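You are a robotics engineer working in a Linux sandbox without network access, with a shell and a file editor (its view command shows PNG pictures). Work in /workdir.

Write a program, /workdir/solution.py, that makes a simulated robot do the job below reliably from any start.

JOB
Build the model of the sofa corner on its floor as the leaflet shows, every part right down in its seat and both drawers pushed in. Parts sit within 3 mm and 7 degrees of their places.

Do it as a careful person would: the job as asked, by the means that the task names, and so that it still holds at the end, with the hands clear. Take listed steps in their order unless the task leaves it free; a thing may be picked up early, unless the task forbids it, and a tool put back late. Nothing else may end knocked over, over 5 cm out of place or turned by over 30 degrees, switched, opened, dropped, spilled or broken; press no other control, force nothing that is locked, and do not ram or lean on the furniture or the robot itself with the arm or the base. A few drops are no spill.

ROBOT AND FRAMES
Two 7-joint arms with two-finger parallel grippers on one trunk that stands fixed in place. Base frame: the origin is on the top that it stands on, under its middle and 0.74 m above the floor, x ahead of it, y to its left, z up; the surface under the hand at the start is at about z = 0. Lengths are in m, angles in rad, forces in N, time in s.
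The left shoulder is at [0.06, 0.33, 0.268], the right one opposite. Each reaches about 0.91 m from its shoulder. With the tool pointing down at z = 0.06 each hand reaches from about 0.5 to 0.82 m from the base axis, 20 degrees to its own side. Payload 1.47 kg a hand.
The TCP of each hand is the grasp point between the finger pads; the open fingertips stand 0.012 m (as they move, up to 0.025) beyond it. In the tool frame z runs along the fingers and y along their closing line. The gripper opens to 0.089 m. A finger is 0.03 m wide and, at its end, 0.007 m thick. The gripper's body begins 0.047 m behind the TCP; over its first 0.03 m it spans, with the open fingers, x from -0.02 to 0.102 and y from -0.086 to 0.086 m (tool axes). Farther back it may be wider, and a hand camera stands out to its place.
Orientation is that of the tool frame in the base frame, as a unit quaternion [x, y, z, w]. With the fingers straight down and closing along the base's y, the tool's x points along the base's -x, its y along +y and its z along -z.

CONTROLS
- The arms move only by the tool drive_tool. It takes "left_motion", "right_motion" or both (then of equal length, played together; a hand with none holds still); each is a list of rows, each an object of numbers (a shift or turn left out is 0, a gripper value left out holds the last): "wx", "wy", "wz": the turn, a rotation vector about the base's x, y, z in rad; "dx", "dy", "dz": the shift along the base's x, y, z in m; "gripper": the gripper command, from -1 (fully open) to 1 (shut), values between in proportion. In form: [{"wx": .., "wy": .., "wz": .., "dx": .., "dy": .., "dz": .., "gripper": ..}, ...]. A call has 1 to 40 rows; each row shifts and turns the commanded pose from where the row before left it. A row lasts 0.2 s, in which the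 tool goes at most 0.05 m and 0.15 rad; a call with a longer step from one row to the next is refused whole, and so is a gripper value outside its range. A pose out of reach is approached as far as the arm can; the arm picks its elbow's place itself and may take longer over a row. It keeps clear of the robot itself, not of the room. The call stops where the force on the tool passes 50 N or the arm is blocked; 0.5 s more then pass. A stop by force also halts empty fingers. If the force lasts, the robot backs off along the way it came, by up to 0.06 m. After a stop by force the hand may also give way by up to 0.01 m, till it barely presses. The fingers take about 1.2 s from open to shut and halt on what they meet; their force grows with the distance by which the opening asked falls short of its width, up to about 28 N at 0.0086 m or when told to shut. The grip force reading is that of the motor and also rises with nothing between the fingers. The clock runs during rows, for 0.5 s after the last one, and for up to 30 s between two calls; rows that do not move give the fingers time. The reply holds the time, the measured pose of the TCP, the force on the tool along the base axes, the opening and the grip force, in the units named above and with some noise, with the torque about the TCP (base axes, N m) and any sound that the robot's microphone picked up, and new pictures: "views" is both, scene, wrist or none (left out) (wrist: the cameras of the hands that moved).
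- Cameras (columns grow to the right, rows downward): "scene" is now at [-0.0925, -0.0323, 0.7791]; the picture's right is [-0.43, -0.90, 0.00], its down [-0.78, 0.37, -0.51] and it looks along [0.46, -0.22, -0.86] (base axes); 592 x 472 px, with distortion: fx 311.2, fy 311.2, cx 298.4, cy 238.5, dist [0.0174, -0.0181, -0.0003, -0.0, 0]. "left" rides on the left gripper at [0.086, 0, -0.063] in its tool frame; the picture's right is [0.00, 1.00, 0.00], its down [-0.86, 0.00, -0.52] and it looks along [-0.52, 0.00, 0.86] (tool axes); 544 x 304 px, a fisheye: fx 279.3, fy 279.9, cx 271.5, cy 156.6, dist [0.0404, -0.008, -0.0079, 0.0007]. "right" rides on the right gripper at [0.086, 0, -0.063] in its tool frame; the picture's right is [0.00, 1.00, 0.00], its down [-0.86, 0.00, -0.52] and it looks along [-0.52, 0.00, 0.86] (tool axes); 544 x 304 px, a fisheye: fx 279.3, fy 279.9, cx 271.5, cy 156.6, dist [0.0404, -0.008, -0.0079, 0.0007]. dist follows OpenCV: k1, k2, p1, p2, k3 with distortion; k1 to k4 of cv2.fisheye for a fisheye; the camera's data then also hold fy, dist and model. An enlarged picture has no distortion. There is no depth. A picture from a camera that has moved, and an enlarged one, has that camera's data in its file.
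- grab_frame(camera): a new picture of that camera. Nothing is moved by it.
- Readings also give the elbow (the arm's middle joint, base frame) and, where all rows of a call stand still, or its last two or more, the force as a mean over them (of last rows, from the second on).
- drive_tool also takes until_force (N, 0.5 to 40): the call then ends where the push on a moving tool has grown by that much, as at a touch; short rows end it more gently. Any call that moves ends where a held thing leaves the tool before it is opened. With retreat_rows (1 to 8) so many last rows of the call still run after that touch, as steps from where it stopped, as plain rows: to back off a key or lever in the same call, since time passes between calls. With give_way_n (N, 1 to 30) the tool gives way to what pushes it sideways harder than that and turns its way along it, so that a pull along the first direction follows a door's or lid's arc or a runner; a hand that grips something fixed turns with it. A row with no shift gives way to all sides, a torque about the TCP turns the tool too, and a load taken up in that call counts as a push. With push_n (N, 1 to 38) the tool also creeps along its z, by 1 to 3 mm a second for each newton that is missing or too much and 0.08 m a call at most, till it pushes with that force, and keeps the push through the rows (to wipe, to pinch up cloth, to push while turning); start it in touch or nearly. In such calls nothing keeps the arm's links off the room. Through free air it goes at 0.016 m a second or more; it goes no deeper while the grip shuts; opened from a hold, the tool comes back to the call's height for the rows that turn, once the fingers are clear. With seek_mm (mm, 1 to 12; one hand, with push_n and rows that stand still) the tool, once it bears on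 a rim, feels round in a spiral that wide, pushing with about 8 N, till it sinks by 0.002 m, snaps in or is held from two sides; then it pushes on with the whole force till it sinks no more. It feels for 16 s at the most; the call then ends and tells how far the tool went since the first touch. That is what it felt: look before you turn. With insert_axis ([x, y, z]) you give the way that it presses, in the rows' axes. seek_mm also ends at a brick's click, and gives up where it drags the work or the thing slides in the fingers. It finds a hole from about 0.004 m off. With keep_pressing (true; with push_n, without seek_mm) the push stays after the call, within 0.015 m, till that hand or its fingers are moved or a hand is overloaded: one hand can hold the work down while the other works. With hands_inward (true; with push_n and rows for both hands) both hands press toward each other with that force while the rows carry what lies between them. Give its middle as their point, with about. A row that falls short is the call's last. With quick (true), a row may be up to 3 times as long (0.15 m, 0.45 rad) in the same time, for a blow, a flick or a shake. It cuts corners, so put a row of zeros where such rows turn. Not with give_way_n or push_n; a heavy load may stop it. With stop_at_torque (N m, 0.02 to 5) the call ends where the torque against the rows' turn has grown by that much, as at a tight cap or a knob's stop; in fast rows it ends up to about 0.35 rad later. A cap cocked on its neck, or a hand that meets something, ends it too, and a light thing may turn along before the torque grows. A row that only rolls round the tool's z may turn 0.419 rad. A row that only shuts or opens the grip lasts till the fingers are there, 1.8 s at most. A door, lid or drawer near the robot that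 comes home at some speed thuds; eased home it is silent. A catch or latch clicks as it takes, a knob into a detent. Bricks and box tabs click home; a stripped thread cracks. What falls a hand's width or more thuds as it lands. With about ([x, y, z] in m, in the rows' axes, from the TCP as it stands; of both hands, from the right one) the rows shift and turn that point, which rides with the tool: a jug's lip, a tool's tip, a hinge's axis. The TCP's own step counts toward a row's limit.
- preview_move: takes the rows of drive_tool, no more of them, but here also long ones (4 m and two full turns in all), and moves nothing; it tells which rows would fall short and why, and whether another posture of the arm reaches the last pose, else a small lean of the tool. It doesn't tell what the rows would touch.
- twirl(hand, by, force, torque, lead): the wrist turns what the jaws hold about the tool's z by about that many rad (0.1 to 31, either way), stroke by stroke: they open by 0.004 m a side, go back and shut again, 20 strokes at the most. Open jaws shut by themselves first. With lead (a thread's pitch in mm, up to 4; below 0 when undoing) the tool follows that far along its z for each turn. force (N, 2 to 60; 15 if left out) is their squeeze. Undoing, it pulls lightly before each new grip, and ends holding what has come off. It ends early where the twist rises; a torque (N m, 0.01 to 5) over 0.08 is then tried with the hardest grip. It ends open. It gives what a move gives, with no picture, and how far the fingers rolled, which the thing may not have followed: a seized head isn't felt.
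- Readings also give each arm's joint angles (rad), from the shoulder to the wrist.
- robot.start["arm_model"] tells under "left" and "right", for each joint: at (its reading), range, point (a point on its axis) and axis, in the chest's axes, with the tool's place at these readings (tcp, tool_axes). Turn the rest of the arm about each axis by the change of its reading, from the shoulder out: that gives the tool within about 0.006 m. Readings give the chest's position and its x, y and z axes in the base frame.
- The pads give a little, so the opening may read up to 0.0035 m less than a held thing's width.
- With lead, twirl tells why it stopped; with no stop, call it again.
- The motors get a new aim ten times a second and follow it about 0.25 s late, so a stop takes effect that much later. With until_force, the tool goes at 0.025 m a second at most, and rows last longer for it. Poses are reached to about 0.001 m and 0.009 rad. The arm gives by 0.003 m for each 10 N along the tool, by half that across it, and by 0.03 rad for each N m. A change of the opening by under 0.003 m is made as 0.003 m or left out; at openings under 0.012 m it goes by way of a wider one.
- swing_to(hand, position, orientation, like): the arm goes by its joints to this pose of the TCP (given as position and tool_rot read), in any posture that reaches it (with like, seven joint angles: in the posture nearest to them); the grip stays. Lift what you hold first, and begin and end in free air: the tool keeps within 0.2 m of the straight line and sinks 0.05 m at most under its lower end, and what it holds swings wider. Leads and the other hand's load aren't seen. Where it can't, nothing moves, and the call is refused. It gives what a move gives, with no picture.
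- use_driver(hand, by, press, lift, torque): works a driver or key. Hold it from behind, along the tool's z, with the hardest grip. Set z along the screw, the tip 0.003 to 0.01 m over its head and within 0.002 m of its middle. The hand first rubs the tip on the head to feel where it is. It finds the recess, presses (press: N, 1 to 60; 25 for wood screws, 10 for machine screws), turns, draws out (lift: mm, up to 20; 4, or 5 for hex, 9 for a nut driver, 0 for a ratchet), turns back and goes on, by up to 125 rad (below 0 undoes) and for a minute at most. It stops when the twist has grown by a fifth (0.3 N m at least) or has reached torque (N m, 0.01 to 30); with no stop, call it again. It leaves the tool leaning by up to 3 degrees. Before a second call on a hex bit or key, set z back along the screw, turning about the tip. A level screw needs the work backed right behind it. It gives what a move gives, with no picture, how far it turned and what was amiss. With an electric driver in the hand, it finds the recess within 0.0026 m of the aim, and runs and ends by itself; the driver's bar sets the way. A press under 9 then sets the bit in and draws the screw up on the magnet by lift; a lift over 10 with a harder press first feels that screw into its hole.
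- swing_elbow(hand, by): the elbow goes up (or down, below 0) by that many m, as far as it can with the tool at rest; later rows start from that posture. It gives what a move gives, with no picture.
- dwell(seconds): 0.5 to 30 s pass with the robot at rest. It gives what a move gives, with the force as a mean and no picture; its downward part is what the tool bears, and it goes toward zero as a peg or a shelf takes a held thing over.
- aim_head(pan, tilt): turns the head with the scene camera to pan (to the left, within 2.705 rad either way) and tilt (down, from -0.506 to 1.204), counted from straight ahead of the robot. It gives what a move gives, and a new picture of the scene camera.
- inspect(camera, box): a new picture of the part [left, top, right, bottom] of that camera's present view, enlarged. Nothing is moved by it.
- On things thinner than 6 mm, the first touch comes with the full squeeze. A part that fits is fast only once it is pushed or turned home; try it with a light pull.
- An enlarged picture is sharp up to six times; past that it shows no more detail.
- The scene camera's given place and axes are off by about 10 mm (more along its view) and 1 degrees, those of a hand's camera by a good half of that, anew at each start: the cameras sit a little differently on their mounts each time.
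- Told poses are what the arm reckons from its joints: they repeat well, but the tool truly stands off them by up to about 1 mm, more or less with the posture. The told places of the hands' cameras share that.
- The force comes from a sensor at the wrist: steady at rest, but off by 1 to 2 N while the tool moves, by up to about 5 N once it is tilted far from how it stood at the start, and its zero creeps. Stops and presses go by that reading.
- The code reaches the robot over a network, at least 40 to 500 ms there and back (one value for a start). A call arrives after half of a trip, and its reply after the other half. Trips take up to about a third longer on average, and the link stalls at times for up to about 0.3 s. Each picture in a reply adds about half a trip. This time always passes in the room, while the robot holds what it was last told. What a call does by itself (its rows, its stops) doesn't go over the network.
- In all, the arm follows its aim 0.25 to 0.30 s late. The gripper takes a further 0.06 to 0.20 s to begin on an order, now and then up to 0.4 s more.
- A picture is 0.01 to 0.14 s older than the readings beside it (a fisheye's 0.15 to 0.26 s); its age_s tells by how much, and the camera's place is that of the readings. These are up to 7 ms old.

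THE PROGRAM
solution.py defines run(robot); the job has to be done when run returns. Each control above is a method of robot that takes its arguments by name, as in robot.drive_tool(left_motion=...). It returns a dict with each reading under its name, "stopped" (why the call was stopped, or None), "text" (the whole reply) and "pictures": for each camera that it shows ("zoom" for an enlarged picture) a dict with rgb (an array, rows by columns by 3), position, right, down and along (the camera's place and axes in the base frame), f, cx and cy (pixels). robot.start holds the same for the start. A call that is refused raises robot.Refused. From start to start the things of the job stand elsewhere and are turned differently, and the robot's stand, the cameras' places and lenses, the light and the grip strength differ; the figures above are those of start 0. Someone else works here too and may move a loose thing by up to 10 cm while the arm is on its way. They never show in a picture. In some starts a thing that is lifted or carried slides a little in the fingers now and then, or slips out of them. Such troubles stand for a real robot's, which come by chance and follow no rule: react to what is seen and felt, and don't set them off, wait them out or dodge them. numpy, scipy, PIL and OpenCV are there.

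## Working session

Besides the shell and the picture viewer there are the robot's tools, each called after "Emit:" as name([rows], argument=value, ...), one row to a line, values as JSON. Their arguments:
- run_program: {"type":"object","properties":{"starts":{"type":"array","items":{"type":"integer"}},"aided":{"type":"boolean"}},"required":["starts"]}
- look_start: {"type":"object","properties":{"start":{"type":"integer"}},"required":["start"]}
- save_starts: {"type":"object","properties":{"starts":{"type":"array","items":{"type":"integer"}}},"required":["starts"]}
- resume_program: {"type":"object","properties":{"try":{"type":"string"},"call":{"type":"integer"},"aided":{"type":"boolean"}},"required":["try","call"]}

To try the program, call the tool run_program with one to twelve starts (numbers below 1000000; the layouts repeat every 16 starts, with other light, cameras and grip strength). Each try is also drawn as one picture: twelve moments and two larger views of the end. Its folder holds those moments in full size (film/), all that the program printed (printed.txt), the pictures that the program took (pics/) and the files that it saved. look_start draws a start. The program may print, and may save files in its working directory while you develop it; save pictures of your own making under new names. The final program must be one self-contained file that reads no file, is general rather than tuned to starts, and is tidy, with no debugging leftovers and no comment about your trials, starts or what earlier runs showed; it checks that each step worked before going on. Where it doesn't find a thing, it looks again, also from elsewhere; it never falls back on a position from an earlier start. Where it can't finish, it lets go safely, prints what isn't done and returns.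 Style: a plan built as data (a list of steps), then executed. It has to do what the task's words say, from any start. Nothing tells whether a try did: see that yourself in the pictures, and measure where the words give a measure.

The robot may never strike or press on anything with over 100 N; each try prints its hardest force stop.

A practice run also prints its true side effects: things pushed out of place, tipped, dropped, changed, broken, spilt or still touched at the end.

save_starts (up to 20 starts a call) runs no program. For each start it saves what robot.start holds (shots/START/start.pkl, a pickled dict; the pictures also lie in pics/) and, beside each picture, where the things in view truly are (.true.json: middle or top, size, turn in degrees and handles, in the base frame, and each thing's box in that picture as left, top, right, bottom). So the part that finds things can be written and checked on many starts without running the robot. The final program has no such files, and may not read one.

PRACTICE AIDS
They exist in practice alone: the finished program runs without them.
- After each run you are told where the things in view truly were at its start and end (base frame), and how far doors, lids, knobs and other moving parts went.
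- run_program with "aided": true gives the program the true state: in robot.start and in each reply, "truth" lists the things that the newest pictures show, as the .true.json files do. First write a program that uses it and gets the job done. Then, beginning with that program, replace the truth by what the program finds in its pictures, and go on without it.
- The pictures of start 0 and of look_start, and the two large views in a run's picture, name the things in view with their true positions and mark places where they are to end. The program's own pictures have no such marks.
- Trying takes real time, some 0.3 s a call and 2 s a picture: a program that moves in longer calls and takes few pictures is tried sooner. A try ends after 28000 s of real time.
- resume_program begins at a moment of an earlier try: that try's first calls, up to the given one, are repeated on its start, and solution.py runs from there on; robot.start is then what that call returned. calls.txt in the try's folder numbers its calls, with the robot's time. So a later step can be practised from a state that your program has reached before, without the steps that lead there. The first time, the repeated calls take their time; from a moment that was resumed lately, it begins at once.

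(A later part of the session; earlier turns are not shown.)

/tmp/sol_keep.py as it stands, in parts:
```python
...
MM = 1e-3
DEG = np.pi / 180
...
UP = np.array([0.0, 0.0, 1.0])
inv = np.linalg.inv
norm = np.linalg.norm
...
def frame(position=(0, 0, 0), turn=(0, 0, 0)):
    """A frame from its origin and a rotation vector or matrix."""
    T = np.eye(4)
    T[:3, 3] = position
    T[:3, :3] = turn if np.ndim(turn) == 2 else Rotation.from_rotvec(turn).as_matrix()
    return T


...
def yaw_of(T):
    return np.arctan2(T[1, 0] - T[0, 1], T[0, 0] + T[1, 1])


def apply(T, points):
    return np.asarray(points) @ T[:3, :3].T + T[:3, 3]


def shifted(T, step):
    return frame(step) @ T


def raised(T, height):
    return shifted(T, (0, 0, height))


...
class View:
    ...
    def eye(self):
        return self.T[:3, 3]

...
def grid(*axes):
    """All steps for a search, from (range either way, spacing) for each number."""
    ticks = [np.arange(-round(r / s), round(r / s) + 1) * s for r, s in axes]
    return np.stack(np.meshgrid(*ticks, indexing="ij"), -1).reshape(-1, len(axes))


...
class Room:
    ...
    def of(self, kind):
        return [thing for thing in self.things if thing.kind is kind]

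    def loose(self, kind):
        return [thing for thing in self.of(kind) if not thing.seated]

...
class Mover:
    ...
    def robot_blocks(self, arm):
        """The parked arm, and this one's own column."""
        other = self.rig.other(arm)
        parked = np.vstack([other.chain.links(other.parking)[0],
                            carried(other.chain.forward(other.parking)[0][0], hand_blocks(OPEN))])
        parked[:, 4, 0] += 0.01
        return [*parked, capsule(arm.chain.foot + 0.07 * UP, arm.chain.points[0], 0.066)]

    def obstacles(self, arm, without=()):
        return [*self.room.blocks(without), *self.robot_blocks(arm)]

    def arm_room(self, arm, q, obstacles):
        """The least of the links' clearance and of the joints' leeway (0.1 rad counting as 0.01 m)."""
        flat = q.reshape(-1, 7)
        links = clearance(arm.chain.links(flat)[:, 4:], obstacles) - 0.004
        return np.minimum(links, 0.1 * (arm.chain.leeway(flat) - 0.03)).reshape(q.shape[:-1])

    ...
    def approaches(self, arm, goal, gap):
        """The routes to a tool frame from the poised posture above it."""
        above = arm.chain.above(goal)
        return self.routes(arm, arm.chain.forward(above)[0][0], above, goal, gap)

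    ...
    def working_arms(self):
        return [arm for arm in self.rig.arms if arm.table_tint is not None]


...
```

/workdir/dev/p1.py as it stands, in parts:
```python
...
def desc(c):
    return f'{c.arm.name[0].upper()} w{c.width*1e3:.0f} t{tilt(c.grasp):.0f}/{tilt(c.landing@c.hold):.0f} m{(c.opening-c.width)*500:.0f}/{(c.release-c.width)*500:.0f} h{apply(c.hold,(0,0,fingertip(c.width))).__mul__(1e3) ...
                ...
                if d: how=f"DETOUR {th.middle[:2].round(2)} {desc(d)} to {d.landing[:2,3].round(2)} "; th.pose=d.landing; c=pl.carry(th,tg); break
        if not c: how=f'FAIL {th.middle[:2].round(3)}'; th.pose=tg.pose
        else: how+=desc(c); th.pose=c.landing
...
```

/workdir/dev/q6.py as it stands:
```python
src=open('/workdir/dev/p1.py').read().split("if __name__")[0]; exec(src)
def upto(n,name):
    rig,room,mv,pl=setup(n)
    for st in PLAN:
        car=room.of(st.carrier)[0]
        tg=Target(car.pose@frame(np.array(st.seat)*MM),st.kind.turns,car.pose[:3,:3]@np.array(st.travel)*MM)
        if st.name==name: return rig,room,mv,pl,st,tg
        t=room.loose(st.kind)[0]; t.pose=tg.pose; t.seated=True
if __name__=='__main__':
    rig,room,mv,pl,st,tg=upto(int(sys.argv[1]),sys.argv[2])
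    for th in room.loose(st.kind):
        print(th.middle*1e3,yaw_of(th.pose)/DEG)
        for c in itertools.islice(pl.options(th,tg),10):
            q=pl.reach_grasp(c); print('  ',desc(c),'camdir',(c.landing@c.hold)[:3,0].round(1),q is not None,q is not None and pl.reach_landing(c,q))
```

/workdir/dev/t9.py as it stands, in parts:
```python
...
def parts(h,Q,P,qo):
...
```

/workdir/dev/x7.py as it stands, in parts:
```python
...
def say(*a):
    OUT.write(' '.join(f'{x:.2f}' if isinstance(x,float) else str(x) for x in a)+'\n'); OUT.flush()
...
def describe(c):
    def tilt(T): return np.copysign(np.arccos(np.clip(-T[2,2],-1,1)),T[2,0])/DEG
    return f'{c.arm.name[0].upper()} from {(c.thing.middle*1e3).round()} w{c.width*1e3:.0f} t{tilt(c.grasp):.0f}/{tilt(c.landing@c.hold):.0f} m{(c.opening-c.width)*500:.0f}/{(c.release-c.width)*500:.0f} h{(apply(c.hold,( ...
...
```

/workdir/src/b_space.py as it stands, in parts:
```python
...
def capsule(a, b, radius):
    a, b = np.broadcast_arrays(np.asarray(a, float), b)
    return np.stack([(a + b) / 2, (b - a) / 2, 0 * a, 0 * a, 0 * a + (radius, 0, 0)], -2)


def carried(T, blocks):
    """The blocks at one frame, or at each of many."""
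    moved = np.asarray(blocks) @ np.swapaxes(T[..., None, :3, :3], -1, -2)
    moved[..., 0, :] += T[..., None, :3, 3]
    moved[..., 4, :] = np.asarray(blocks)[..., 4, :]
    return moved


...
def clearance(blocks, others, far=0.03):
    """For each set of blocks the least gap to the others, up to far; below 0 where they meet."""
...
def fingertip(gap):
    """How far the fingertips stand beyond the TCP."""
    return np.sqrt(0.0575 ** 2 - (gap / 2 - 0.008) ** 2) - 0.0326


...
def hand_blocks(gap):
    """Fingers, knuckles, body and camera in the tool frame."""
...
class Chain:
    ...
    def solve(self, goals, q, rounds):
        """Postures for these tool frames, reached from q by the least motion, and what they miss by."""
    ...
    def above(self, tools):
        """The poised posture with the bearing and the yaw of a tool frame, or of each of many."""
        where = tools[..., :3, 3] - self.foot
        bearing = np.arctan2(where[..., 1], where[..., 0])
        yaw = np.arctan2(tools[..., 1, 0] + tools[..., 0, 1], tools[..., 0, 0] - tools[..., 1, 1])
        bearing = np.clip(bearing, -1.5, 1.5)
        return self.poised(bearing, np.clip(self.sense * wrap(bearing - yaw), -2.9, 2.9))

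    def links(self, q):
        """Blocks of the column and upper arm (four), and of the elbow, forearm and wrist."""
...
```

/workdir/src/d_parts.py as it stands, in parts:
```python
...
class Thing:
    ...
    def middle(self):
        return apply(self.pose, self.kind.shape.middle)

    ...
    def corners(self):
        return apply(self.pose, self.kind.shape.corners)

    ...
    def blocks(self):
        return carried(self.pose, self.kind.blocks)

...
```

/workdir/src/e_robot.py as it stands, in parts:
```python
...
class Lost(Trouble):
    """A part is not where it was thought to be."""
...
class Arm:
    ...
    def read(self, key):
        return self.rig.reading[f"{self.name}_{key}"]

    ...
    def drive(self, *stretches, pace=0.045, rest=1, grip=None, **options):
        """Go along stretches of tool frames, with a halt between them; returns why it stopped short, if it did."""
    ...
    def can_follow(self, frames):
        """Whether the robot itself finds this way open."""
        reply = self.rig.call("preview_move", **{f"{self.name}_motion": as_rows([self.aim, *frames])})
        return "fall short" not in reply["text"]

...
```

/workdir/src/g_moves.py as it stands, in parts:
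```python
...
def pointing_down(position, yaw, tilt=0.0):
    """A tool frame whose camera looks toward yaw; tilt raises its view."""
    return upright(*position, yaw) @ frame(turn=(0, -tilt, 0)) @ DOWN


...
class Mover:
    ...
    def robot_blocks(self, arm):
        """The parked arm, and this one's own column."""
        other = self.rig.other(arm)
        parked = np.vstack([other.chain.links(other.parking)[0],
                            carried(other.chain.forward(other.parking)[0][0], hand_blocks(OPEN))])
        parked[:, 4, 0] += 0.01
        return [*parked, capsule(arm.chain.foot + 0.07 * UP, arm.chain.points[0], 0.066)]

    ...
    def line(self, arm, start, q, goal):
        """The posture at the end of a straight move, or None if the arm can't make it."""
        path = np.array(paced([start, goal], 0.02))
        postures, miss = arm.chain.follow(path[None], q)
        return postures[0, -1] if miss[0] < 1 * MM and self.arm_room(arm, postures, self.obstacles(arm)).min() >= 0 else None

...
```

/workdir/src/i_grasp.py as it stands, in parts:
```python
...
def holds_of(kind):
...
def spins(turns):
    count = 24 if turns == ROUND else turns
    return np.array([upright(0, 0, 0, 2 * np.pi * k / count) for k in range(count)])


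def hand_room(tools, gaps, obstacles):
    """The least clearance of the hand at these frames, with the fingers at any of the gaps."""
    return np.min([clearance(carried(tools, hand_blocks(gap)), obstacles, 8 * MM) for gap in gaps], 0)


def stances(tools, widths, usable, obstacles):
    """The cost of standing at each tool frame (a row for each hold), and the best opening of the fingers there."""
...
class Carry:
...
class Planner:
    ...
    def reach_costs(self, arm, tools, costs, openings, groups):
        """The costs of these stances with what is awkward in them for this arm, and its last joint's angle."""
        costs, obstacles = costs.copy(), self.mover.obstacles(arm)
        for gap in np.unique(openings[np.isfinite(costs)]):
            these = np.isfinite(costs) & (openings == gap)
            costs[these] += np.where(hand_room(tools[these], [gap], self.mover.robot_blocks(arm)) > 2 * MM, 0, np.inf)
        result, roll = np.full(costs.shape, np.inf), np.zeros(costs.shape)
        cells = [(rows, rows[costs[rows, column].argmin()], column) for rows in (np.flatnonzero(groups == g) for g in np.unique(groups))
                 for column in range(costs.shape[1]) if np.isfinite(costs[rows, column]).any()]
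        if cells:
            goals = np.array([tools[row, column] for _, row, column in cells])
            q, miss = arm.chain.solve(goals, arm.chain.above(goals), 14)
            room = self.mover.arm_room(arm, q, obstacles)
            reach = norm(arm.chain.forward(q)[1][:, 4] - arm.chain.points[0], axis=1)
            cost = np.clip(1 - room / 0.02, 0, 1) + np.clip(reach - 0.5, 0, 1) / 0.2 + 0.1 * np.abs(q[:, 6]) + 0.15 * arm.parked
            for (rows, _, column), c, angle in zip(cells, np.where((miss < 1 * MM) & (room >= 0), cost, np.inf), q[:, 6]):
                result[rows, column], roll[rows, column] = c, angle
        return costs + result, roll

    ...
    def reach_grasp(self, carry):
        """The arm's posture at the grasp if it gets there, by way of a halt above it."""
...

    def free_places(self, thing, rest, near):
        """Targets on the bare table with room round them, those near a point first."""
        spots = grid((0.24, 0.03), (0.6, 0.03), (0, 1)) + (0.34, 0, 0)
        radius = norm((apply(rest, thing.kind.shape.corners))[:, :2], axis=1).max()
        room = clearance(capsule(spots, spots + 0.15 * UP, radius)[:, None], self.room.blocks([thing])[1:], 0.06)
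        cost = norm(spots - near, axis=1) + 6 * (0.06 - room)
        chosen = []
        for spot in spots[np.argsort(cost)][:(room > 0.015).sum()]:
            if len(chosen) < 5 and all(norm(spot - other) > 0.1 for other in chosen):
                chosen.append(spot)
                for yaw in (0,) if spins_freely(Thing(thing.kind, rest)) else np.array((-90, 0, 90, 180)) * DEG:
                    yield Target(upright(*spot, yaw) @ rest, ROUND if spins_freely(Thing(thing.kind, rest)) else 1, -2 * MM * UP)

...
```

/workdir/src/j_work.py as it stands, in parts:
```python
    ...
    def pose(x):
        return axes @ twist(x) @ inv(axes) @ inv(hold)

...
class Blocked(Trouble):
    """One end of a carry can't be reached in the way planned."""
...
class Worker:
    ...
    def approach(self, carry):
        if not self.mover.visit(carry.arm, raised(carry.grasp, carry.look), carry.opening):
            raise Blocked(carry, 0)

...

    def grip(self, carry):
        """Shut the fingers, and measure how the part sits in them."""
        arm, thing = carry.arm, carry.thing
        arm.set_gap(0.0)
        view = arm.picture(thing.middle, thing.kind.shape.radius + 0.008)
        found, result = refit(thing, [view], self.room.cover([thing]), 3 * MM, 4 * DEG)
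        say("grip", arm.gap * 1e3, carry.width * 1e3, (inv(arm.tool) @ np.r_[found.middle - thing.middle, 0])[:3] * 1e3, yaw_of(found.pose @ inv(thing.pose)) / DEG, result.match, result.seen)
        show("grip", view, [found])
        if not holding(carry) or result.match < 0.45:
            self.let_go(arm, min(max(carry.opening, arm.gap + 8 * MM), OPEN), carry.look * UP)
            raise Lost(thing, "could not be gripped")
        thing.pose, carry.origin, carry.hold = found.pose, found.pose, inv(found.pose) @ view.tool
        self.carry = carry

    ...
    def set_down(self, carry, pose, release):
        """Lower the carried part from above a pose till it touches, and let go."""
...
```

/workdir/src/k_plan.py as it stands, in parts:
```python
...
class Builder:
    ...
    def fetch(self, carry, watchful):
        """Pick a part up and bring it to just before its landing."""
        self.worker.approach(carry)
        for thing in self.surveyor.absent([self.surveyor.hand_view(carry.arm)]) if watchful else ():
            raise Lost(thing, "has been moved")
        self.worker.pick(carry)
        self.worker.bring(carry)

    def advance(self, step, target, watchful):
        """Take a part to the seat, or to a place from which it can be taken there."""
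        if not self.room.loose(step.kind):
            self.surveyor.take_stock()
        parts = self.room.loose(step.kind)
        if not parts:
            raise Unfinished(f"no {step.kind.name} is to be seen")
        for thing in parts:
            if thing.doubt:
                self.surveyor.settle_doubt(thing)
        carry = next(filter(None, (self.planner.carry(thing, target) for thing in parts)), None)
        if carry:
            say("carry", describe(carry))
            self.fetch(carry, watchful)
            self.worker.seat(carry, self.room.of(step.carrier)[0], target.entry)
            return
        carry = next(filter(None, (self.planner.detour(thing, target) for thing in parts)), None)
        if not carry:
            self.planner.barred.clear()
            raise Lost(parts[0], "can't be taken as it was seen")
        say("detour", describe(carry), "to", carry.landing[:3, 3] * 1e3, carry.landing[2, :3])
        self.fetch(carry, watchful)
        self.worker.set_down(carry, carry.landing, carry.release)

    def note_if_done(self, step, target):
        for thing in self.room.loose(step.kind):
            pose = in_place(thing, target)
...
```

View /workdir/pics/m.png

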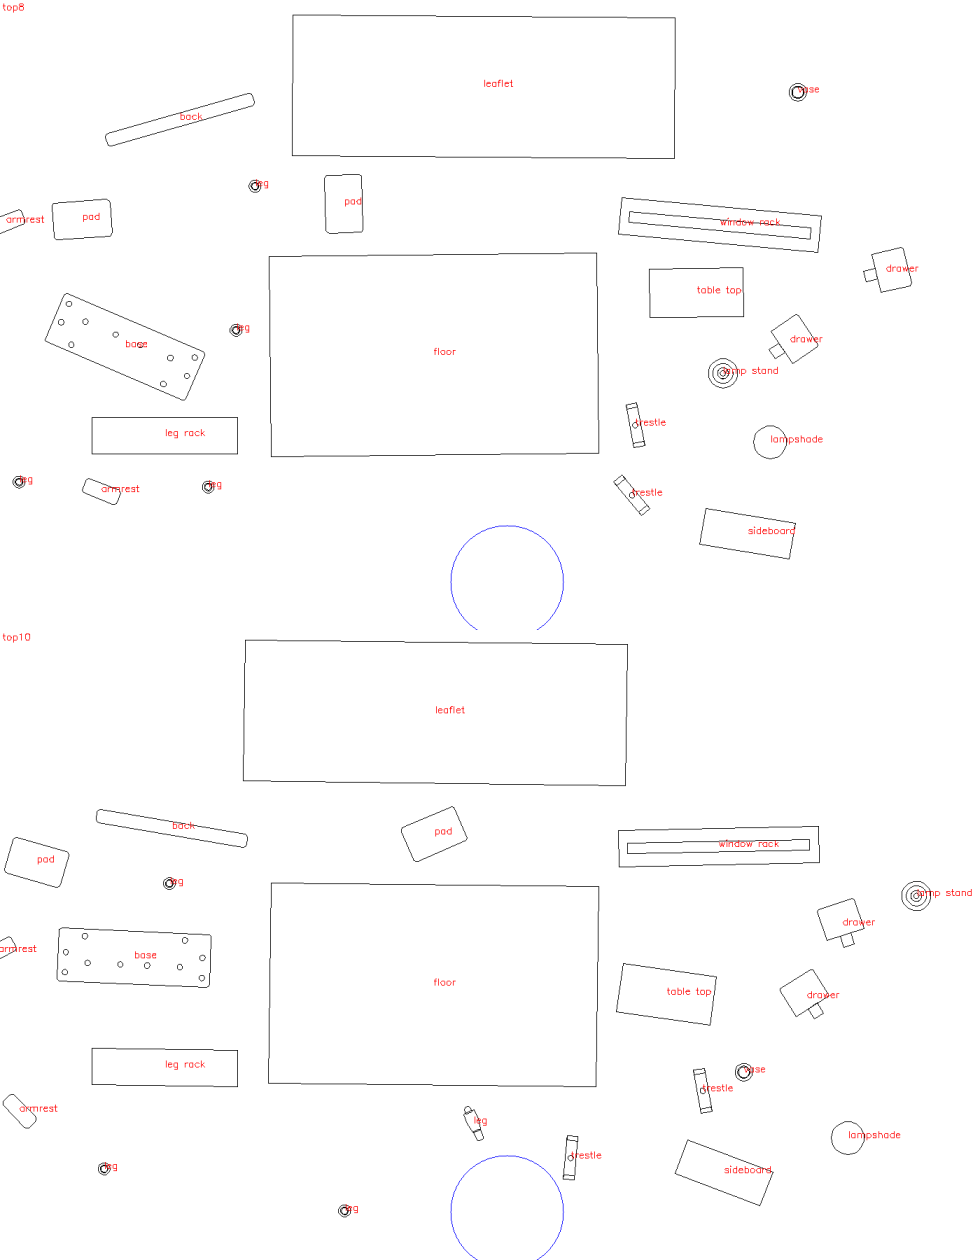

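```bash
cd /workdir && sed -n 110,180p src/b_space.py; cat > dev/q10.py <<'E'
exec(open('/workdir/dev/q6.py').read().split("if __name__=='__main__':\n    rig")[0])
rig,room,mv,pl,st,tg=upto(10,'right trestle')
th=room.loose(st.kind)[0]; print(th.middle*1e3,yaw_of(th.pose)/DEG)
holds=holds_of(th.kind); obstacles=room.blocks([th])[1:]
tools=th.pose@spins(1)@holds.frames[:,None]
costs,op=stances(tools,holds.widths,np.ones(len(holds.costs),bool),obstacles)
print('stances',np.isfinite(costs).sum())
for arm in mv.working_arms:
    c,_=pl.reach_costs(arm,tools,costs,op,holds.groups)
    for g in np.unique(holds.groups[np.isfinite(costs[:,0])]):
        rows=np.flatnonzero(holds.groups==g); ok=np.isfinite(costs[rows,0]); r=rows[costs[rows,0].argmin()]
        hr=hand_room(tools[rows[ok],0],[op[r,0]],mv.robot_blocks(arm)).max()
        q,miss=arm.chain.solve(tools[r],arm.chain.above(tools[r]),14)
        print(arm.name,g,holds.widths[r],'z',tools[r,0,:3,2].round(2),'x',tools[r,0,:3,0].round(2),ok.sum(),'hr',round(hr*1e3,1),'miss',round(miss[0]*1e3,1),'room',mv.arm_room(arm,q,mv.obstacles(arm))*1e3,np.isfinite(c[rows,0]).sum())
E
python dev/q10.py
```

```text
    def forward(self, q):
        """Tool frames, and the joints' points and axes."""
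        q = np.atleast_2d(q) - self.zero
        turns = (np.eye(3) + np.sin(q)[..., None, None] * self.cross
                 + (1 - np.cos(q))[..., None, None] * (self.cross @ self.cross))
        T = np.tile(np.eye(4), (len(q), 1, 1))
        points, axes = np.empty((2, len(q), 7, 3))
        for i in range(7):
            points[:, i] = T[:, :3, :3] @ self.points[i] + T[:, :3, 3]
            axes[:, i] = T[:, :3, :3] @ self.axes[i]
            T[:, :3, :3] = T[:, :3, :3] @ turns[:, i]
            T[:, :3, 3] = points[:, i] - T[:, :3, :3] @ self.points[i]
        return T @ self.tool, points, axes

    def solve(self, goals, q, rounds):
        """Postures for these tool frames, reached from q by the least motion, and what they miss by."""
        for _ in range(rounds):
            T, points, axes = self.forward(q)
            turn = Rotation.from_matrix(goals[:, :3, :3] @ T[:, :3, :3].transpose(0, 2, 1)).as_rotvec()
            miss = np.c_[goals[:, :3, 3] - T[:, :3, 3], 0.25 * turn]
            rates = np.concatenate([np.cross(axes, T[:, None, :3, 3] - points), 0.25 * axes], 2)
            step = (rates @ np.linalg.solve(rates.transpose(0, 2, 1) @ rates + 2e-4 * np.eye(6), miss[..., None]))[..., 0]
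            q = q + step / np.maximum(1, np.abs(step).max(1, keepdims=True) / 0.5)
        return q, norm(miss, axis=1)

    def follow(self, paths, q):
        """The postures along paths of tool frames, and the most that each path is missed by."""
        q = np.broadcast_to(q, (len(paths), 7))
        postures, worst = [], np.zeros(len(paths))
        for goals in paths.transpose(1, 0, 2, 3):
            q, miss = self.solve(goals, q, 3)
            postures.append(q)
            worst = np.maximum(worst, miss)
        return np.stack(postures, 1), worst

    def leeway(self, q):
        return np.minimum(q - self.low, self.high - q).min(-1)

    def poised(self, bearing, roll=0.0):
        """The posture with the elbow up and the tool high and pointing down, toward this bearing."""
        return np.stack(np.broadcast_arrays(self.sense * bearing, -0.1, 0.0, 1.85, 0.0, 1.39, roll), -1)

    def above(self, tools):
        """The poised posture with the bearing and the yaw of a tool frame, or of each of many."""
        where = tools[..., :3, 3] - self.foot
        bearing = np.arctan2(where[..., 1], where[..., 0])
        yaw = np.arctan2(tools[..., 1, 0] + tools[..., 0, 1], tools[..., 0, 0] - tools[..., 1, 1])
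        bearing = np.clip(bearing, -1.5, 1.5)
        return self.poised(bearing, np.clip(self.sense * wrap(bearing - yaw), -2.9, 2.9))

    def links(self, q):
        """Blocks of the column and upper arm (four), and of the elbow, forearm and wrist."""
        T, points, axes = self.forward(q)
        shoulder, bend, elbow, wrist, roll = points[:, [0, 2, 3, 4, 6]].transpose(1, 0, 2)
        forearm = wrist + 0.2 * axes[:, 4] * np.sign(dot(axes[:, 4], elbow - wrist))[:, None]
        motor, crank = shoulder + self.sense * 0.08 * axes[:, 1], elbow - self.sense * 0.08 * axes[:, 3]
        return np.stack([capsule(self.foot, shoulder, 0.055),
                         capsule(motor, motor + 0.12 * unit(bend - shoulder), 0.055),
                         capsule(shoulder, motor, 0.055),
                         capsule(shoulder, bend, 0.052),
                         capsule(elbow, crank, 0.054),
                         capsule(crank, forearm + 0.7 * (crank - elbow), 0.048),
                         capsule(forearm, wrist, 0.052),
                         capsule(wrist - 0.04 * axes[:, 5], wrist + 0.04 * axes[:, 5], 0.05),
                         capsule(roll - 0.11 * T[:, :3, 2], roll, 0.045)], 1)
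[ 193.64 -545.31   25.  ] 100.0011952950954
stances 2383
left 0 0.048 z [ 0.  0. -1.] x [-0.17  0.98  0.  ] 31 hr 8.0 miss 161.5 room [-111.13] 0
left 1 0.048 z [-0.04  0.25 -0.97] x [-0.17  0.95  0.26] 71 hr 8.0 miss 216.6 room [-109.28] 0
left 2 0.048 z [-0.09  0.49 -0.87] x [-0.15  0.85  0.5 ] 94 hr 8.0 miss 264.2 room [-107.32] 0
left 3 0.048 z [-0.12  0.7  -0.71] x [-0.12  0.7   0.71] 98 hr 8.0 miss 306.5 room [-105.56] 0
left 4 0.048 z [-0.15  0.85 -0.5 ] x [-0.09  0.49  0.87] 76 hr 8.0 miss 342.5 room [-103.84] 0
left 23 0.048 z [ 0.04 -0.25 -0.97] x [-0.17  0.95 -0.26] 5 hr 8.0 miss 105.9 room [-112.21] 0
left 33 0.048 z [-0.12  0.7  -0.71] x [ 0.12 -0.7  -0.71] 60 hr 8.0 miss 295.9 room [-105.01] 0
left 34 0.048 z [-0.09  0.49 -0.87] x [ 0.15 -0.85 -0.5 ] 94 hr 8.0 miss 258.0 room [-107.15] 0
left 35 0.048 z [-0.04  0.25 -0.97] x [ 0.17 -0.95 -0.26] 71 hr 8.0 miss 216.4 room [-109.22] 0
left 36 0.048 z [-0.  0. -1.] x [ 0.17 -0.98 -0.  ] 31 hr 8.0 miss 161.4 room [-111.14] 0
left 37 0.048 z [ 0.04 -0.25 -0.97] x [ 0.17 -0.95  0.26] 5 hr 8.0 miss 105.9 room [-112.25] 0
left 63 0.012 z [-0.7  -0.12 -0.71] x [ 0.7   0.12 -0.71] 58 hr 8.0 miss 160.8 room [0.3] 0
left 64 0.012 z [-0.49 -0.09 -0.87] x [ 0.85  0.15 -0.5 ] 151 hr 8.0 miss 151.8 room [-51.98] 0
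left 65 0.012 z [-0.25 -0.04 -0.97] x [ 0.95  0.17 -0.26] 204 hr 8.0 miss 147.3 room [-102.92] 0
left 66 0.012 z [-0. -0. -1.] x [ 0.98  0.17 -0.  ] 251 hr 8.0 miss 147.7 room [-112.93] 0
left 67 0.012 z [ 0.25  0.04 -0.97] x [0.95 0.17 0.26] 164 hr 8.0 miss 152.0 room [-112.32] 0
left 68 0.012 z [ 0.49  0.09 -0.87] x [0.85 0.15 0.5 ] 70 hr 8.0 miss 158.9 room [-99.62] 0
left 89 0.012 z [ 0.25  0.04 -0.97] x [-0.95 -0.17 -0.26] 18 hr 8.0 miss 150.3 room [-112.32] 0
left 90 0.012 z [ 0.  0. -1.] x [-0.98 -0.17 -0.  ] 251 hr 8.0 miss 146.7 room [-111.97] 0
left 91 0.012 z [-0.25 -0.04 -0.97] x [-0.95 -0.17  0.26] 204 hr 8.0 miss 150.1 room [-63.15] 0
left 92 0.012 z [-0.49 -0.09 -0.87] x [-0.85 -0.15  0.5 ] 151 hr 8.0 miss 157.9 room [-13.13] 0
left 93 0.012 z [-0.7  -0.12 -0.71] x [-0.7  -0.12  0.71] 119 hr 8.0 miss 169.3 room [12.23] 0
left 94 0.012 z [-0.85 -0.15 -0.5 ] x [-0.49 -0.09  0.87] 106 hr 8.0 miss 183.0 room [-4.72] 0
right 0 0.048 z [ 0.  0. -1.] x [-0.17  0.98  0.  ] 31 hr 8.0 miss 0.0 room [17.65] 31
right 1 0.048 z [-0.04  0.25 -0.97] x [-0.17  0.95  0.26] 71 hr 8.0 miss 0.0 room [10.5] 71
right 2 0.048 z [-0.09  0.49 -0.87] x [-0.15  0.85  0.5 ] 94 hr 8.0 miss 0.0 room [2.76] 94
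right 3 0.048 z [-0.12  0.7  -0.71] x [-0.12  0.7   0.71] 98 hr 8.0 miss 0.0 room [-2.17] 0
right 4 0.048 z [-0.15  0.85 -0.5 ] x [-0.09  0.49  0.87] 76 hr 8.0 miss 0.0 room [-5.96] 0
right 23 0.048 z [ 0.04 -0.25 -0.97] x [-0.17  0.95 -0.26] 5 hr 8.0 miss 0.0 room [-3.64] 0
right 33 0.048 z [-0.12  0.7  -0.71] x [ 0.12 -0.7  -0.71] 60 hr 8.0 miss 0.0 room [26.] 60
right 34 0.048 z [-0.09  0.49 -0.87] x [ 0.15 -0.85 -0.5 ] 94 hr 8.0 miss 0.0 room [26.] 94
right 35 0.048 z [-0.04  0.25 -0.97] x [ 0.17 -0.95 -0.26] 71 hr 8.0 miss 0.0 room [26.] 71
right 36 0.048 z [-0.  0. -1.] x [ 0.17 -0.98 -0.  ] 31 hr 8.0 miss 0.0 room [17.62] 31
right 37 0.048 z [ 0.04 -0.25 -0.97] x [ 0.17 -0.95  0.26] 5 hr 8.0 miss 0.0 room [-3.68] 0
right 63 0.012 z [-0.7  -0.12 -0.71] x [ 0.7   0.12 -0.71] 58 hr 8.0 miss 0.0 room [26.] 58
right 64 0.012 z [-0.49 -0.09 -0.87] x [ 0.85  0.15 -0.5 ] 151 hr 8.0 miss 0.0 room [26.] 151
right 65 0.012 z [-0.25 -0.04 -0.97] x [ 0.95  0.17 -0.26] 204 hr 8.0 miss 0.0 room [21.] 204
right 66 0.012 z [-0. -0. -1.] x [ 0.98  0.17 -0.  ] 251 hr 8.0 miss 0.0 room [10.67] 251
right 67 0.012 z [ 0.25  0.04 -0.97] x [0.95 0.17 0.26] 164 hr 8.0 miss 0.0 room [7.36] 164
right 68 0.012 z [ 0.49  0.09 -0.87] x [0.85 0.15 0.5 ] 70 hr 8.0 miss 0.0 room [9.57] 70
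right 89 0.012 z [ 0.25  0.04 -0.97] x [-0.95 -0.17 -0.26] 18 hr 8.0 miss 0.0 room [7.88] 18
right 90 0.012 z [ 0.  0. -1.] x [-0.98 -0.17 -0.  ] 251 hr 8.0 miss 0.0 room [17.58] 251
right 91 0.012 z [-0.25 -0.04 -0.97] x [-0.95 -0.17  0.26] 204 hr 8.0 miss 0.0 room [26.] 204
right 92 0.012 z [-0.49 -0.09 -0.87] x [-0.85 -0.15  0.5 ] 151 hr 8.0 miss 0.0 room [26.] 151
right 93 0.012 z [-0.7  -0.12 -0.71] x [-0.7  -0.12  0.71] 119 hr 8.0 miss 0.0 room [14.83] 119
right 94 0.012 z [-0.85 -0.15 -0.5 ] x [-0.49 -0.09  0.87] 106 hr 8.0 miss 0.0 room [-29.99] 0
```

```bash
cd /workdir && python - <<'E'
s=open('dev/q10.py').read()
s=s.replace("th=room.loose(st.kind)[0];","a,b=room.of(st.kind); a.pose,b.pose=(dict(enumerate([P for k,P in pickle.load(open('/workdir/dev/set/room10.pkl','rb')) if k=='trestle']))[0],a.pose); a.seated,b.seated=False,True; th=a;")
open('dev/q10.py','w').write(s)
E
python dev/q10.py | grep -v "^left.*miss [1-9][0-9][0-9]"; ls shots/10; python - <<'E'
import cv2,glob
fs=sorted(glob.glob('/workdir/shots/10/pics/*scene.png')+glob.glob('/workdir/shots/10/*scene.png'));print(fs)
im=cv2.imread(fs[0]); cv2.imwrite('/workdir/pics/m10.png',cv2.resize(im,None,fx=2,fy=2,interpolation=cv2.INTER_CUBIC))
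E
```

```text
[ 119.89 -400.19   25.  ] 84.97196146808051
stances 351
left 64 0.012 z [-0.5   0.04 -0.87] x [ 0.86 -0.08 -0.5 ] 102 hr 8.0 miss 46.0 room [-57.73] 0
left 65 0.012 z [-0.26  0.02 -0.97] x [ 0.96 -0.08 -0.26] 75 hr 8.0 miss 32.4 room [-104.54] 0
left 92 0.012 z [-0.5   0.04 -0.87] x [-0.86  0.08  0.5 ] 17 hr -0.4 miss 53.9 room [-38.06] 0
left 93 0.012 z [-0.7   0.06 -0.71] x [-0.7   0.06  0.71] 107 hr 8.0 miss 75.9 room [16.71] 0
left 94 0.012 z [-0.86  0.08 -0.5 ] x [-0.5   0.04  0.87] 50 hr 8.0 miss 93.6 room [2.89] 0
right 64 0.012 z [-0.5   0.04 -0.87] x [ 0.86 -0.08 -0.5 ] 102 hr 8.0 miss 0.0 room [3.93] 78
right 65 0.012 z [-0.26  0.02 -0.97] x [ 0.96 -0.08 -0.26] 75 hr 8.0 miss 0.0 room [-24.92] 0
right 92 0.012 z [-0.5   0.04 -0.87] x [-0.86  0.08  0.5 ] 17 hr -1.4 miss 0.0 room [11.02] 0
right 93 0.012 z [-0.7   0.06 -0.71] x [-0.7   0.06  0.71] 107 hr 8.0 miss 0.0 room [-0.88] 0
right 94 0.012 z [-0.86  0.08 -0.5 ] x [-0.5   0.04  0.87] 50 hr 8.0 miss 0.0 room [-9.18] 0
pics
start.pkl
['/workdir/shots/10/pics/000_scene.png']
```

View /workdir/pics/m10.png

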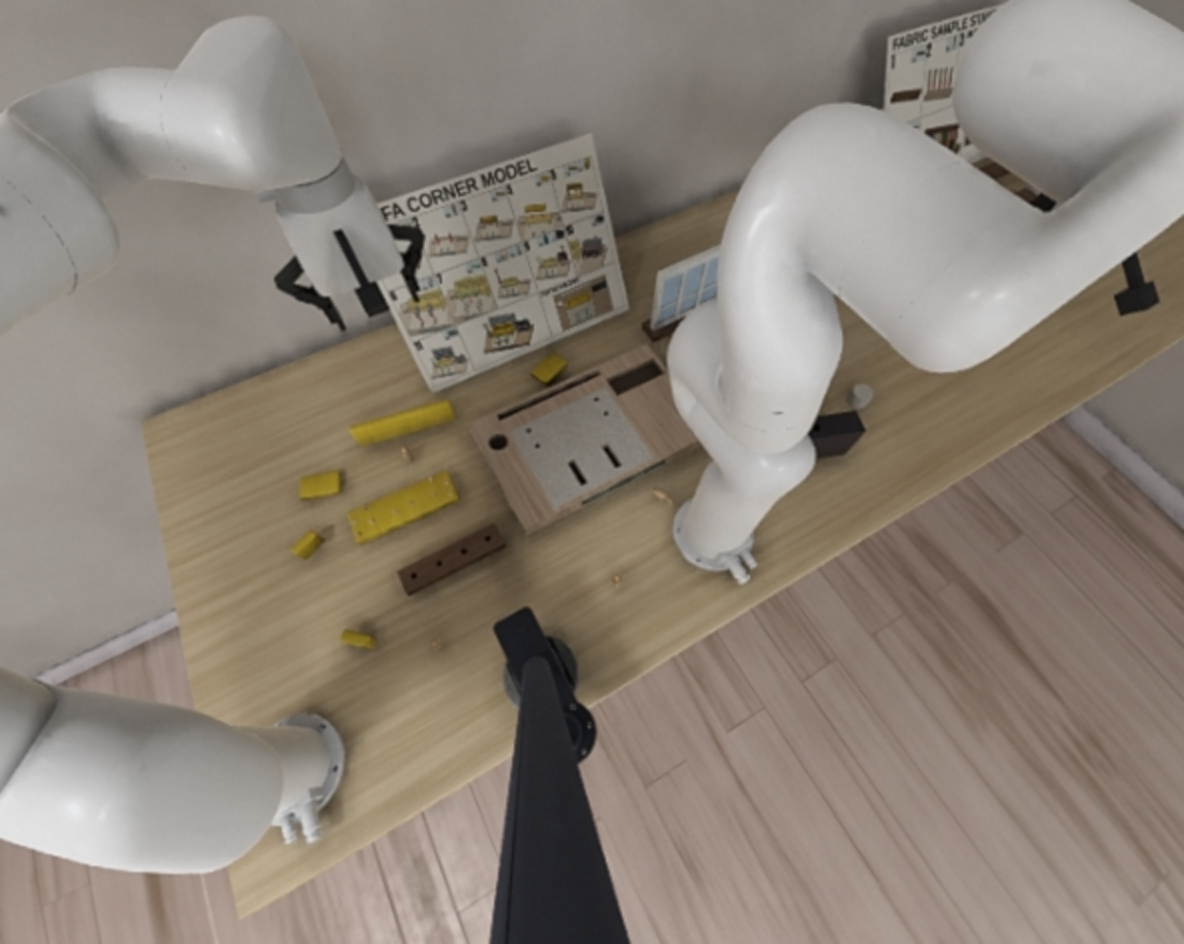

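```bash
cd /workdir && cat >> dev/q10.py <<'E'
arm=mv.working_arms[1]
print('range',arm.chain.low,arm.chain.high)
for g in (64,93,92):
  rows=np.flatnonzero((holds.groups==g)&np.isfinite(costs[:,0])); rows=rows[np.argsort(costs[rows,0]+holds.costs[rows])]
  for r in rows[[0,len(rows)//2]]:
    T=tools[r,0]
    print(g,'grasp',T[:3,3]*1e3,'tip in part',apply(holds.frames[r],(0,0,0.025))*1e3,op[r,0])
    for up in (0,0.02,0.04,0.06,0.09):
        G=raised(T,up); q,miss=arm.chain.solve(G[None],arm.chain.above(G[None]),20)
        print('   ',up,q[0],'hand',clearance(carried(G,hand_blocks(op[r,0])),mv.obstacles(arm))*1e3,'links',clearance(arm.chain.links(q)[:,4:],mv.obstacles(arm))*1e3,len(mv.approaches(arm,G,op[r,0])))
E
python dev/q10.py | sed -n '/range/,$p'
```

```text
range [-3.05 -2.02 -3.05 -0.05 -3.05 -1.66 -3.05] [3.05 2.06 3.05 3.16 3.05 3.11 3.05]
64 grasp [ 131.34 -401.2    49.62] tip in part [ 0.    1.   27.97] 0.030000000000000002
    0 [-0.61 -0.56  0.24  3.11 -0.05  1.07 -0.31] hand 6.569509279543806 links [20.4] 0
    0.02 [-0.6  -0.66  0.23  3.09 -0.04  1.19 -0.34] hand 2.0309311397003342 links [25.76] 0
    0.04 [-0.6  -0.75  0.23  3.07 -0.03  1.3  -0.36] hand 0.6623665489396968 links [30.] 0
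    0.06 [-0.6  -0.82  0.23  3.04 -0.03  1.4  -0.39] hand 0.6623665489396968 links [30.] 0
    0.09 [-0.61 -0.89  0.22  2.98 -0.04  1.53 -0.41] hand 0.6623665489396968 links [30.] 0
64 grasp [ 122.98 -400.46   59.08] tip in part [ 0.    9.39 37.43] 0.022
    0 [-0.63 -0.66  0.26  3.13 -0.03  1.15 -0.35] hand -0.14138571719965465 links [14.9] 0
    0.02 [-0.62 -0.76  0.26  3.11 -0.02  1.26 -0.38] hand -2.6236363993840244 links [21.74] 0
    0.04 [-0.63 -0.84  0.25  3.08 -0.02  1.37 -0.41] hand -2.777640749270671 links [30.] 0
    0.06 [-0.63 -0.9   0.25  3.04 -0.02  1.46 -0.43] hand -2.777640749270671 links [30.] 0
    0.09 [-0.65 -0.96  0.24  2.98 -0.03  1.59 -0.46] hand -2.777640749270671 links [30.] 0
93 grasp [ 132.89 -401.33   45.09] tip in part [ 0.    4.63 27.41] 0.030000000000000002
    0 [-0.64 -0.14  0.3   2.91 -0.17  1.13  3.  ] hand -2.1357192270397007 links [30.] 0
    0.02 [-0.63 -0.23  0.29  2.91 -0.14  1.22  2.96] hand -2.1357192270397007 links [30.] 0
    0.04 [-0.62 -0.32  0.29  2.9  -0.12  1.31  2.93] hand -2.1357192270397007 links [30.] 0
    0.06 [-0.61 -0.4   0.28  2.88 -0.11  1.4   2.9 ] hand -2.1357192270397007 links [30.] 0
    0.09 [-0.6  -0.5   0.28  2.85 -0.1   1.53  2.86] hand -2.1357192270397007 links [30.] 0
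93 grasp [ 152.61 -403.07   47.92] tip in part [  0.   -15.17  30.24] 0.030000000000000002
    0 [-0.57 -0.09  0.23  2.85 -0.17  1.16  3.02] hand 8.999931054677731 links [30.] 27
    0.02 [-0.56 -0.18  0.23  2.84 -0.15  1.24  2.99] hand 9.01579318607589 links [30.] 38
    0.04 [-0.55 -0.25  0.23  2.83 -0.13  1.32  2.96] hand 11.805835536923215 links [30.] 41
    0.06 [-0.54 -0.32  0.22  2.82 -0.12  1.41  2.94] hand 11.805835536923215 links [30.] 43
    0.09 [-0.54 -0.42  0.22  2.78 -0.11  1.53  2.91] hand 11.805835536923215 links [30.] 46
92 grasp [ 159.02 -403.63   49.74] tip in part [  0.   -26.78  28.09] 0.030000000000000002
    0 [-0.54 -0.41  0.18  3.02 -0.09  1.03  2.9 ] hand -2.0120838794601417 links [30.] 0
    0.02 [-0.53 -0.51  0.18  3.01 -0.08  1.14  2.88] hand -2.0120838794601417 links [30.] 0
    0.04 [-0.53 -0.59  0.17  2.98 -0.07  1.24  2.86] hand -2.0120838794601417 links [30.] 0
    0.06 [-0.53 -0.65  0.17  2.96 -0.06  1.33  2.84] hand -2.0120838794601417 links [30.] 0
    0.09 [-0.53 -0.73  0.16  2.9  -0.06  1.46  2.82] hand -2.0120838794601417 links [30.] 0
92 grasp [ 153.58 -403.15   48.28] tip in part [  0.   -21.32  26.63] 0.030000000000000002
    0 [-0.56 -0.43  0.19  3.04 -0.09  1.03  2.89] hand -5.328596435520472 links [30.] 0
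    0.02 [-0.55 -0.53  0.19  3.03 -0.07  1.14  2.87] hand -5.328596435520472 links [30.] 0
    0.04 [-0.54 -0.61  0.18  3.   -0.06  1.24  2.85] hand -5.328596435520472 links [30.] 0
    0.06 [-0.54 -0.68  0.18  2.97 -0.06  1.34  2.83] hand -5.328596435520472 links [30.] 0
    0.09 [-0.54 -0.76  0.17  2.92 -0.06  1.47  2.81] hand -5.328596435520472 links [30.] 0
```

```bash
cd /workdir && python - <<'E'
def sub(f,a,b):
    s=open(f).read(); assert s.count(a)==1,(f,a,s.count(a)); open(f,'w').write(s.replace(a,b))
sub('src/g_moves.py','capsule(arm.chain.foot + 0.07 * UP, arm.chain.points[0], 0.066)]','capsule(arm.chain.foot, arm.chain.points[0], 0.066)]')
sub('src/i_grasp.py','''def hand_room(tools, gaps, obstacles):''','''def hand_room(tools, gaps, obstacles, far=8 * MM):''')
sub('src/i_grasp.py','''obstacles, 8 * MM) for gap in gaps], 0)''','''obstacles, far) for gap in gaps], 0)''')
sub('src/i_grasp.py','''            costs[these] += np.where(hand_room(tools[these], [gap], self.mover.robot_blocks(arm)) > 2 * MM, 0, np.inf)
''','''            room = hand_room(tools[these], [gap], self.mover.robot_blocks(arm), 0.02)
            costs[these] += np.where(room > 2 * MM, 2 * (1 - room / 0.02) ** 2, np.inf)
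''')
sub('src/i_grasp.py','''    def free_places(self, thing, rest, near):
        """Targets on the bare table with room round them, those near a point first."""
        spots = grid((0.24, 0.03), (0.6, 0.03), (0, 1)) + (0.34, 0, 0)
        radius = norm((apply(rest, thing.kind.shape.corners))[:, :2], axis=1).max()
        room = clearance(capsule(spots, spots + 0.15 * UP, radius)[:, None], self.room.blocks([thing])[1:], 0.06)
''','''    def room_at(self, thing, spots, radius):
        """How much room for the hand there is round a thing of this radius at each of these spots."""
        return clearance(capsule(spots, spots + 0.15 * UP, radius)[:, None], self.room.blocks([thing])[1:], 0.06)

    def free_places(self, thing, rest, near):
        """Targets on the bare table with room round them, those near a point first."""
        spots = grid((0.24, 0.03), (0.6, 0.03), (0, 1)) + (0.34, 0, 0)
        room = self.room_at(thing, spots, norm((apply(rest, thing.kind.shape.corners))[:, :2], axis=1).max())
''')
s=open('src/i_grasp.py').read()
s+='''
    def drag(self, thing):
        """A way to drag a flat thing with the fingertips on it, to where the hand has more room; or None."""
        low, high = thing.corners[:, 2].min(), thing.corners[:, 2].max()
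        if low > 3 * MM or high > 0.7 * np.median(thing.kind.shape.high - thing.kind.shape.low):
            return None
        obstacles = self.room.blocks([thing])[1:]
        steps = grid((0.06, 0.015), (0.06, 0.015), (0, 1))
        sweeps = np.array([[frame(share * step) for share in np.linspace(0, 1, 6)] for step in steps])
        gaps = clearance(carried(sweeps @ thing.pose, thing.kind.bulk), obstacles)
        tall = [b for b in obstacles if b[0, 2] + np.abs(b[1:4, 2]).sum() > 0.06]
        gain = clearance(carried(sweeps[:, -1] @ thing.pose, thing.kind.bulk), tall, 0.07) + np.minimum(gaps[:, -1], 0.02)
        gain -= gain[len(steps) // 2] + 0.3 * norm(steps, axis=1)
        gain[(gaps < np.minimum(gaps[:, :1] - 0.2 * MM, 4 * MM)).any(1)] = 0
        tips = thing.middle * (1, 1, 0) + high * UP
        tools = np.array([pointing_down(tips, yaw, tilt) @ frame((0, 0, -fingertip(0) - 16 * MM * abs(tilt)))
                          for tilt in (0, -0.3, 0.3) for yaw in np.arange(0, 360, 30) * DEG])
        for k in np.argsort(-gain)[:min((gain > 3 * MM).sum(), 4)]:
            room = hand_room(sweeps[k, :, None] @ tools, [0.0], obstacles).min(0)
            for arm, tool in itertools.product(self.mover.working_arms, tools[np.argsort(-room, kind="stable")[:(room > 3 * MM).sum()]]):
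                name = (thing, arm, *np.round(tool[:3].ravel() * 6))
                carry = Carry(arm, thing, 0.0, np.eye(4), inv(thing.pose) @ tool, 0.0, 0.0, shifted(thing.pose, steps[k]), 0 * UP, 0.0, (name, name))
                q = None if name in self.barred else self.reach_grasp(carry)
                if q is not None and self.mover.line(arm, tool, q, sweeps[k, -1] @ tool) is not None:
                    return carry
        return None
'''
open('src/i_grasp.py','w').write(s)
sub('src/j_work.py','''    def grip(self, carry):''','''    def drag(self, carry):
        """Bear on a flat part with the shut fingers and draw it over the table."""
        arm, start, end = carry.arm, carry.grasp, carry.landing @ carry.hold
        if not arm.can_follow([start, end]):
            raise Blocked(carry, 0)
        arm.drive(raised(start, 0.01), pace=0.02, rest=0)
        if arm.drive(raised(start, -0.01), pace=2 * MM, rest=0, until_force=3.0):
            arm.drive(shifted(arm.aim, end[:3, 3] - start[:3, 3]), pace=3 * MM, push_n=5)
            carry.thing.pose = carry.landing
        arm.drive(raised(arm.aim, carry.look), pace=0.015)

    def grip(self, carry):''')
sub('src/k_plan.py','''        if not carry:
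            self.planner.barred.clear()
            raise Lost(parts[0], "can't be taken as it was seen")
        say("detour", describe(carry), "to", carry.landing[:3, 3] * 1e3, carry.landing[2, :3])
        self.fetch(carry, watchful)
        self.worker.set_down(carry, carry.landing, carry.release)
''','''        if carry:
            say("detour", describe(carry), "to", carry.landing[:3, 3] * 1e3, carry.landing[2, :3])
            self.fetch(carry, watchful)
            self.worker.set_down(carry, carry.landing, carry.release)
            return
        carry = next(filter(None, map(self.planner.drag, parts)), None)
        if carry:
            say("drag", describe(carry), "to", carry.landing[:3, 3] * 1e3)
            self.worker.approach(carry)
            self.worker.drag(carry)
            self.lost.append(carry.thing)
            return
        self.planner.barred.clear()
        raise Lost(parts[0], "can't be taken as it was seen")
''')
sub('dev/p1.py',"        if not c: how=f'FAIL","""        if not c and not how:
            for th in cands:
                d=pl.drag(th)
                if d: how=f"DRAG {th.middle[:2].round(3)} {desc(d)} to {d.landing[:2,3].round(3)} "; th.pose=d.landing; c=pl.carry(th,tg); break
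        if not c: how+=f'FAIL""")
E
sed -i 's/        room = self.room_at(thing, spots, norm((apply(rest, thing.kind.shape.corners))\[:, :2\], axis=1).max())/        radius = norm((apply(rest, thing.kind.shape.corners))[:, :2], axis=1).max()\n        room = clearance(capsule(spots, spots + 0.15 * UP, radius)[:, None], self.room.blocks([thing])[1:], 0.06)/' src/i_grasp.py
python - <<'E'
s=open('/workdir/src/i_grasp.py').read(); a=s.index('    def room_at'); b=s.index('    def free_places'); open('/workdir/src/i_grasp.py','w').write(s[:a]+s[b:])
E
python dev/build.py dev/x7.py; (python dev/p1.py 8 3 > /tmp/p_a.txt 2>&1 &  python dev/p1.py 10 6 > /tmp/p_b.txt 2>&1; wait); cat /tmp/p_a.txt /tmp/p_b.txt | cut -c1-190
```

```text
2281 lines
   8 rear left leg R w13 t15/15 m9/9 h[0, 2, 21] so22 2.8s
   8 left trestle R w48 t-15/-15 m9/5 h[4, 0, 21] so22 2.2s
   8 right trestle R w48 t-30/-30 m9/5 h[11, 0, 26] so22 1.1s
   8 table top FAIL [ 0.38 -0.54] 7.3s
8 done 43 s
   3 front right leg DETOUR [0.12 0.23] L w13 t-30/-30 m9/9 h[0, -4, 20] so14 to [0.46 0.27] L w13 t-0/-0 m9/9 h[0, 0, 18] so22 17.4s
   3 sofa base R w58 t-0/-0 m5/9 h[0, 0, 4] so19 0.5s
   3 right trestle L w48 t-30/-30 m9/5 h[-4, 0, 29] so22 2.5s
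   3 table top L w54 t-15/-15 m9/9 h[20, 0, 7] so21 1.0s
   3 lampshade R w36 t-30/-30 m9/9 h[0, -10, 13] so24 3.0s
3 done 71 s
   10 front right leg DETOUR [ 0.16 -0.29] R w13 t-23/60 m9/9 h[0, -3, 19] so14 to [ 0.46 -0.18] R w13 t-0/-0 m9/9 h[0, 0, 18] so22 8.8s
   10 right seat pad R w41 t0/0 m5/9 h[12, 0, 5] so20 1.3s
   10 right armrest R w17 t-15/-15 m9/9 h[0, -6, 23] so56 1.5s
   10 right trestle DETOUR [ 0.12 -0.4 ] R w12 t-30/-30 m9/9 h[0, -13, 29] so14 to [0.43 0.03] L w48 t15/15 m9/5 h[4, 0, 21] so22 4.9s
10 done 46 s
   6 front right leg R w13 t-30/-30 m9/9 h[0, -9, 27] so22 9.1s
   6 right trestle R w48 t-30/-30 m9/5 h[2, 0, 25] so22 0.7s
   6 lamp stand R w12 t-15/-15 m9/9 h[0, -2, 83] so22 2.6s
   6 right drawer DETOUR [ 0.4  -0.61] R w43 t-0/-0 m9/9 h[0, 2, 6] so14 to [0.43 0.03] R w12 t-0/-0 m9/9 h[0, -30, 3] so47 3.2s
6 done 71 s
```

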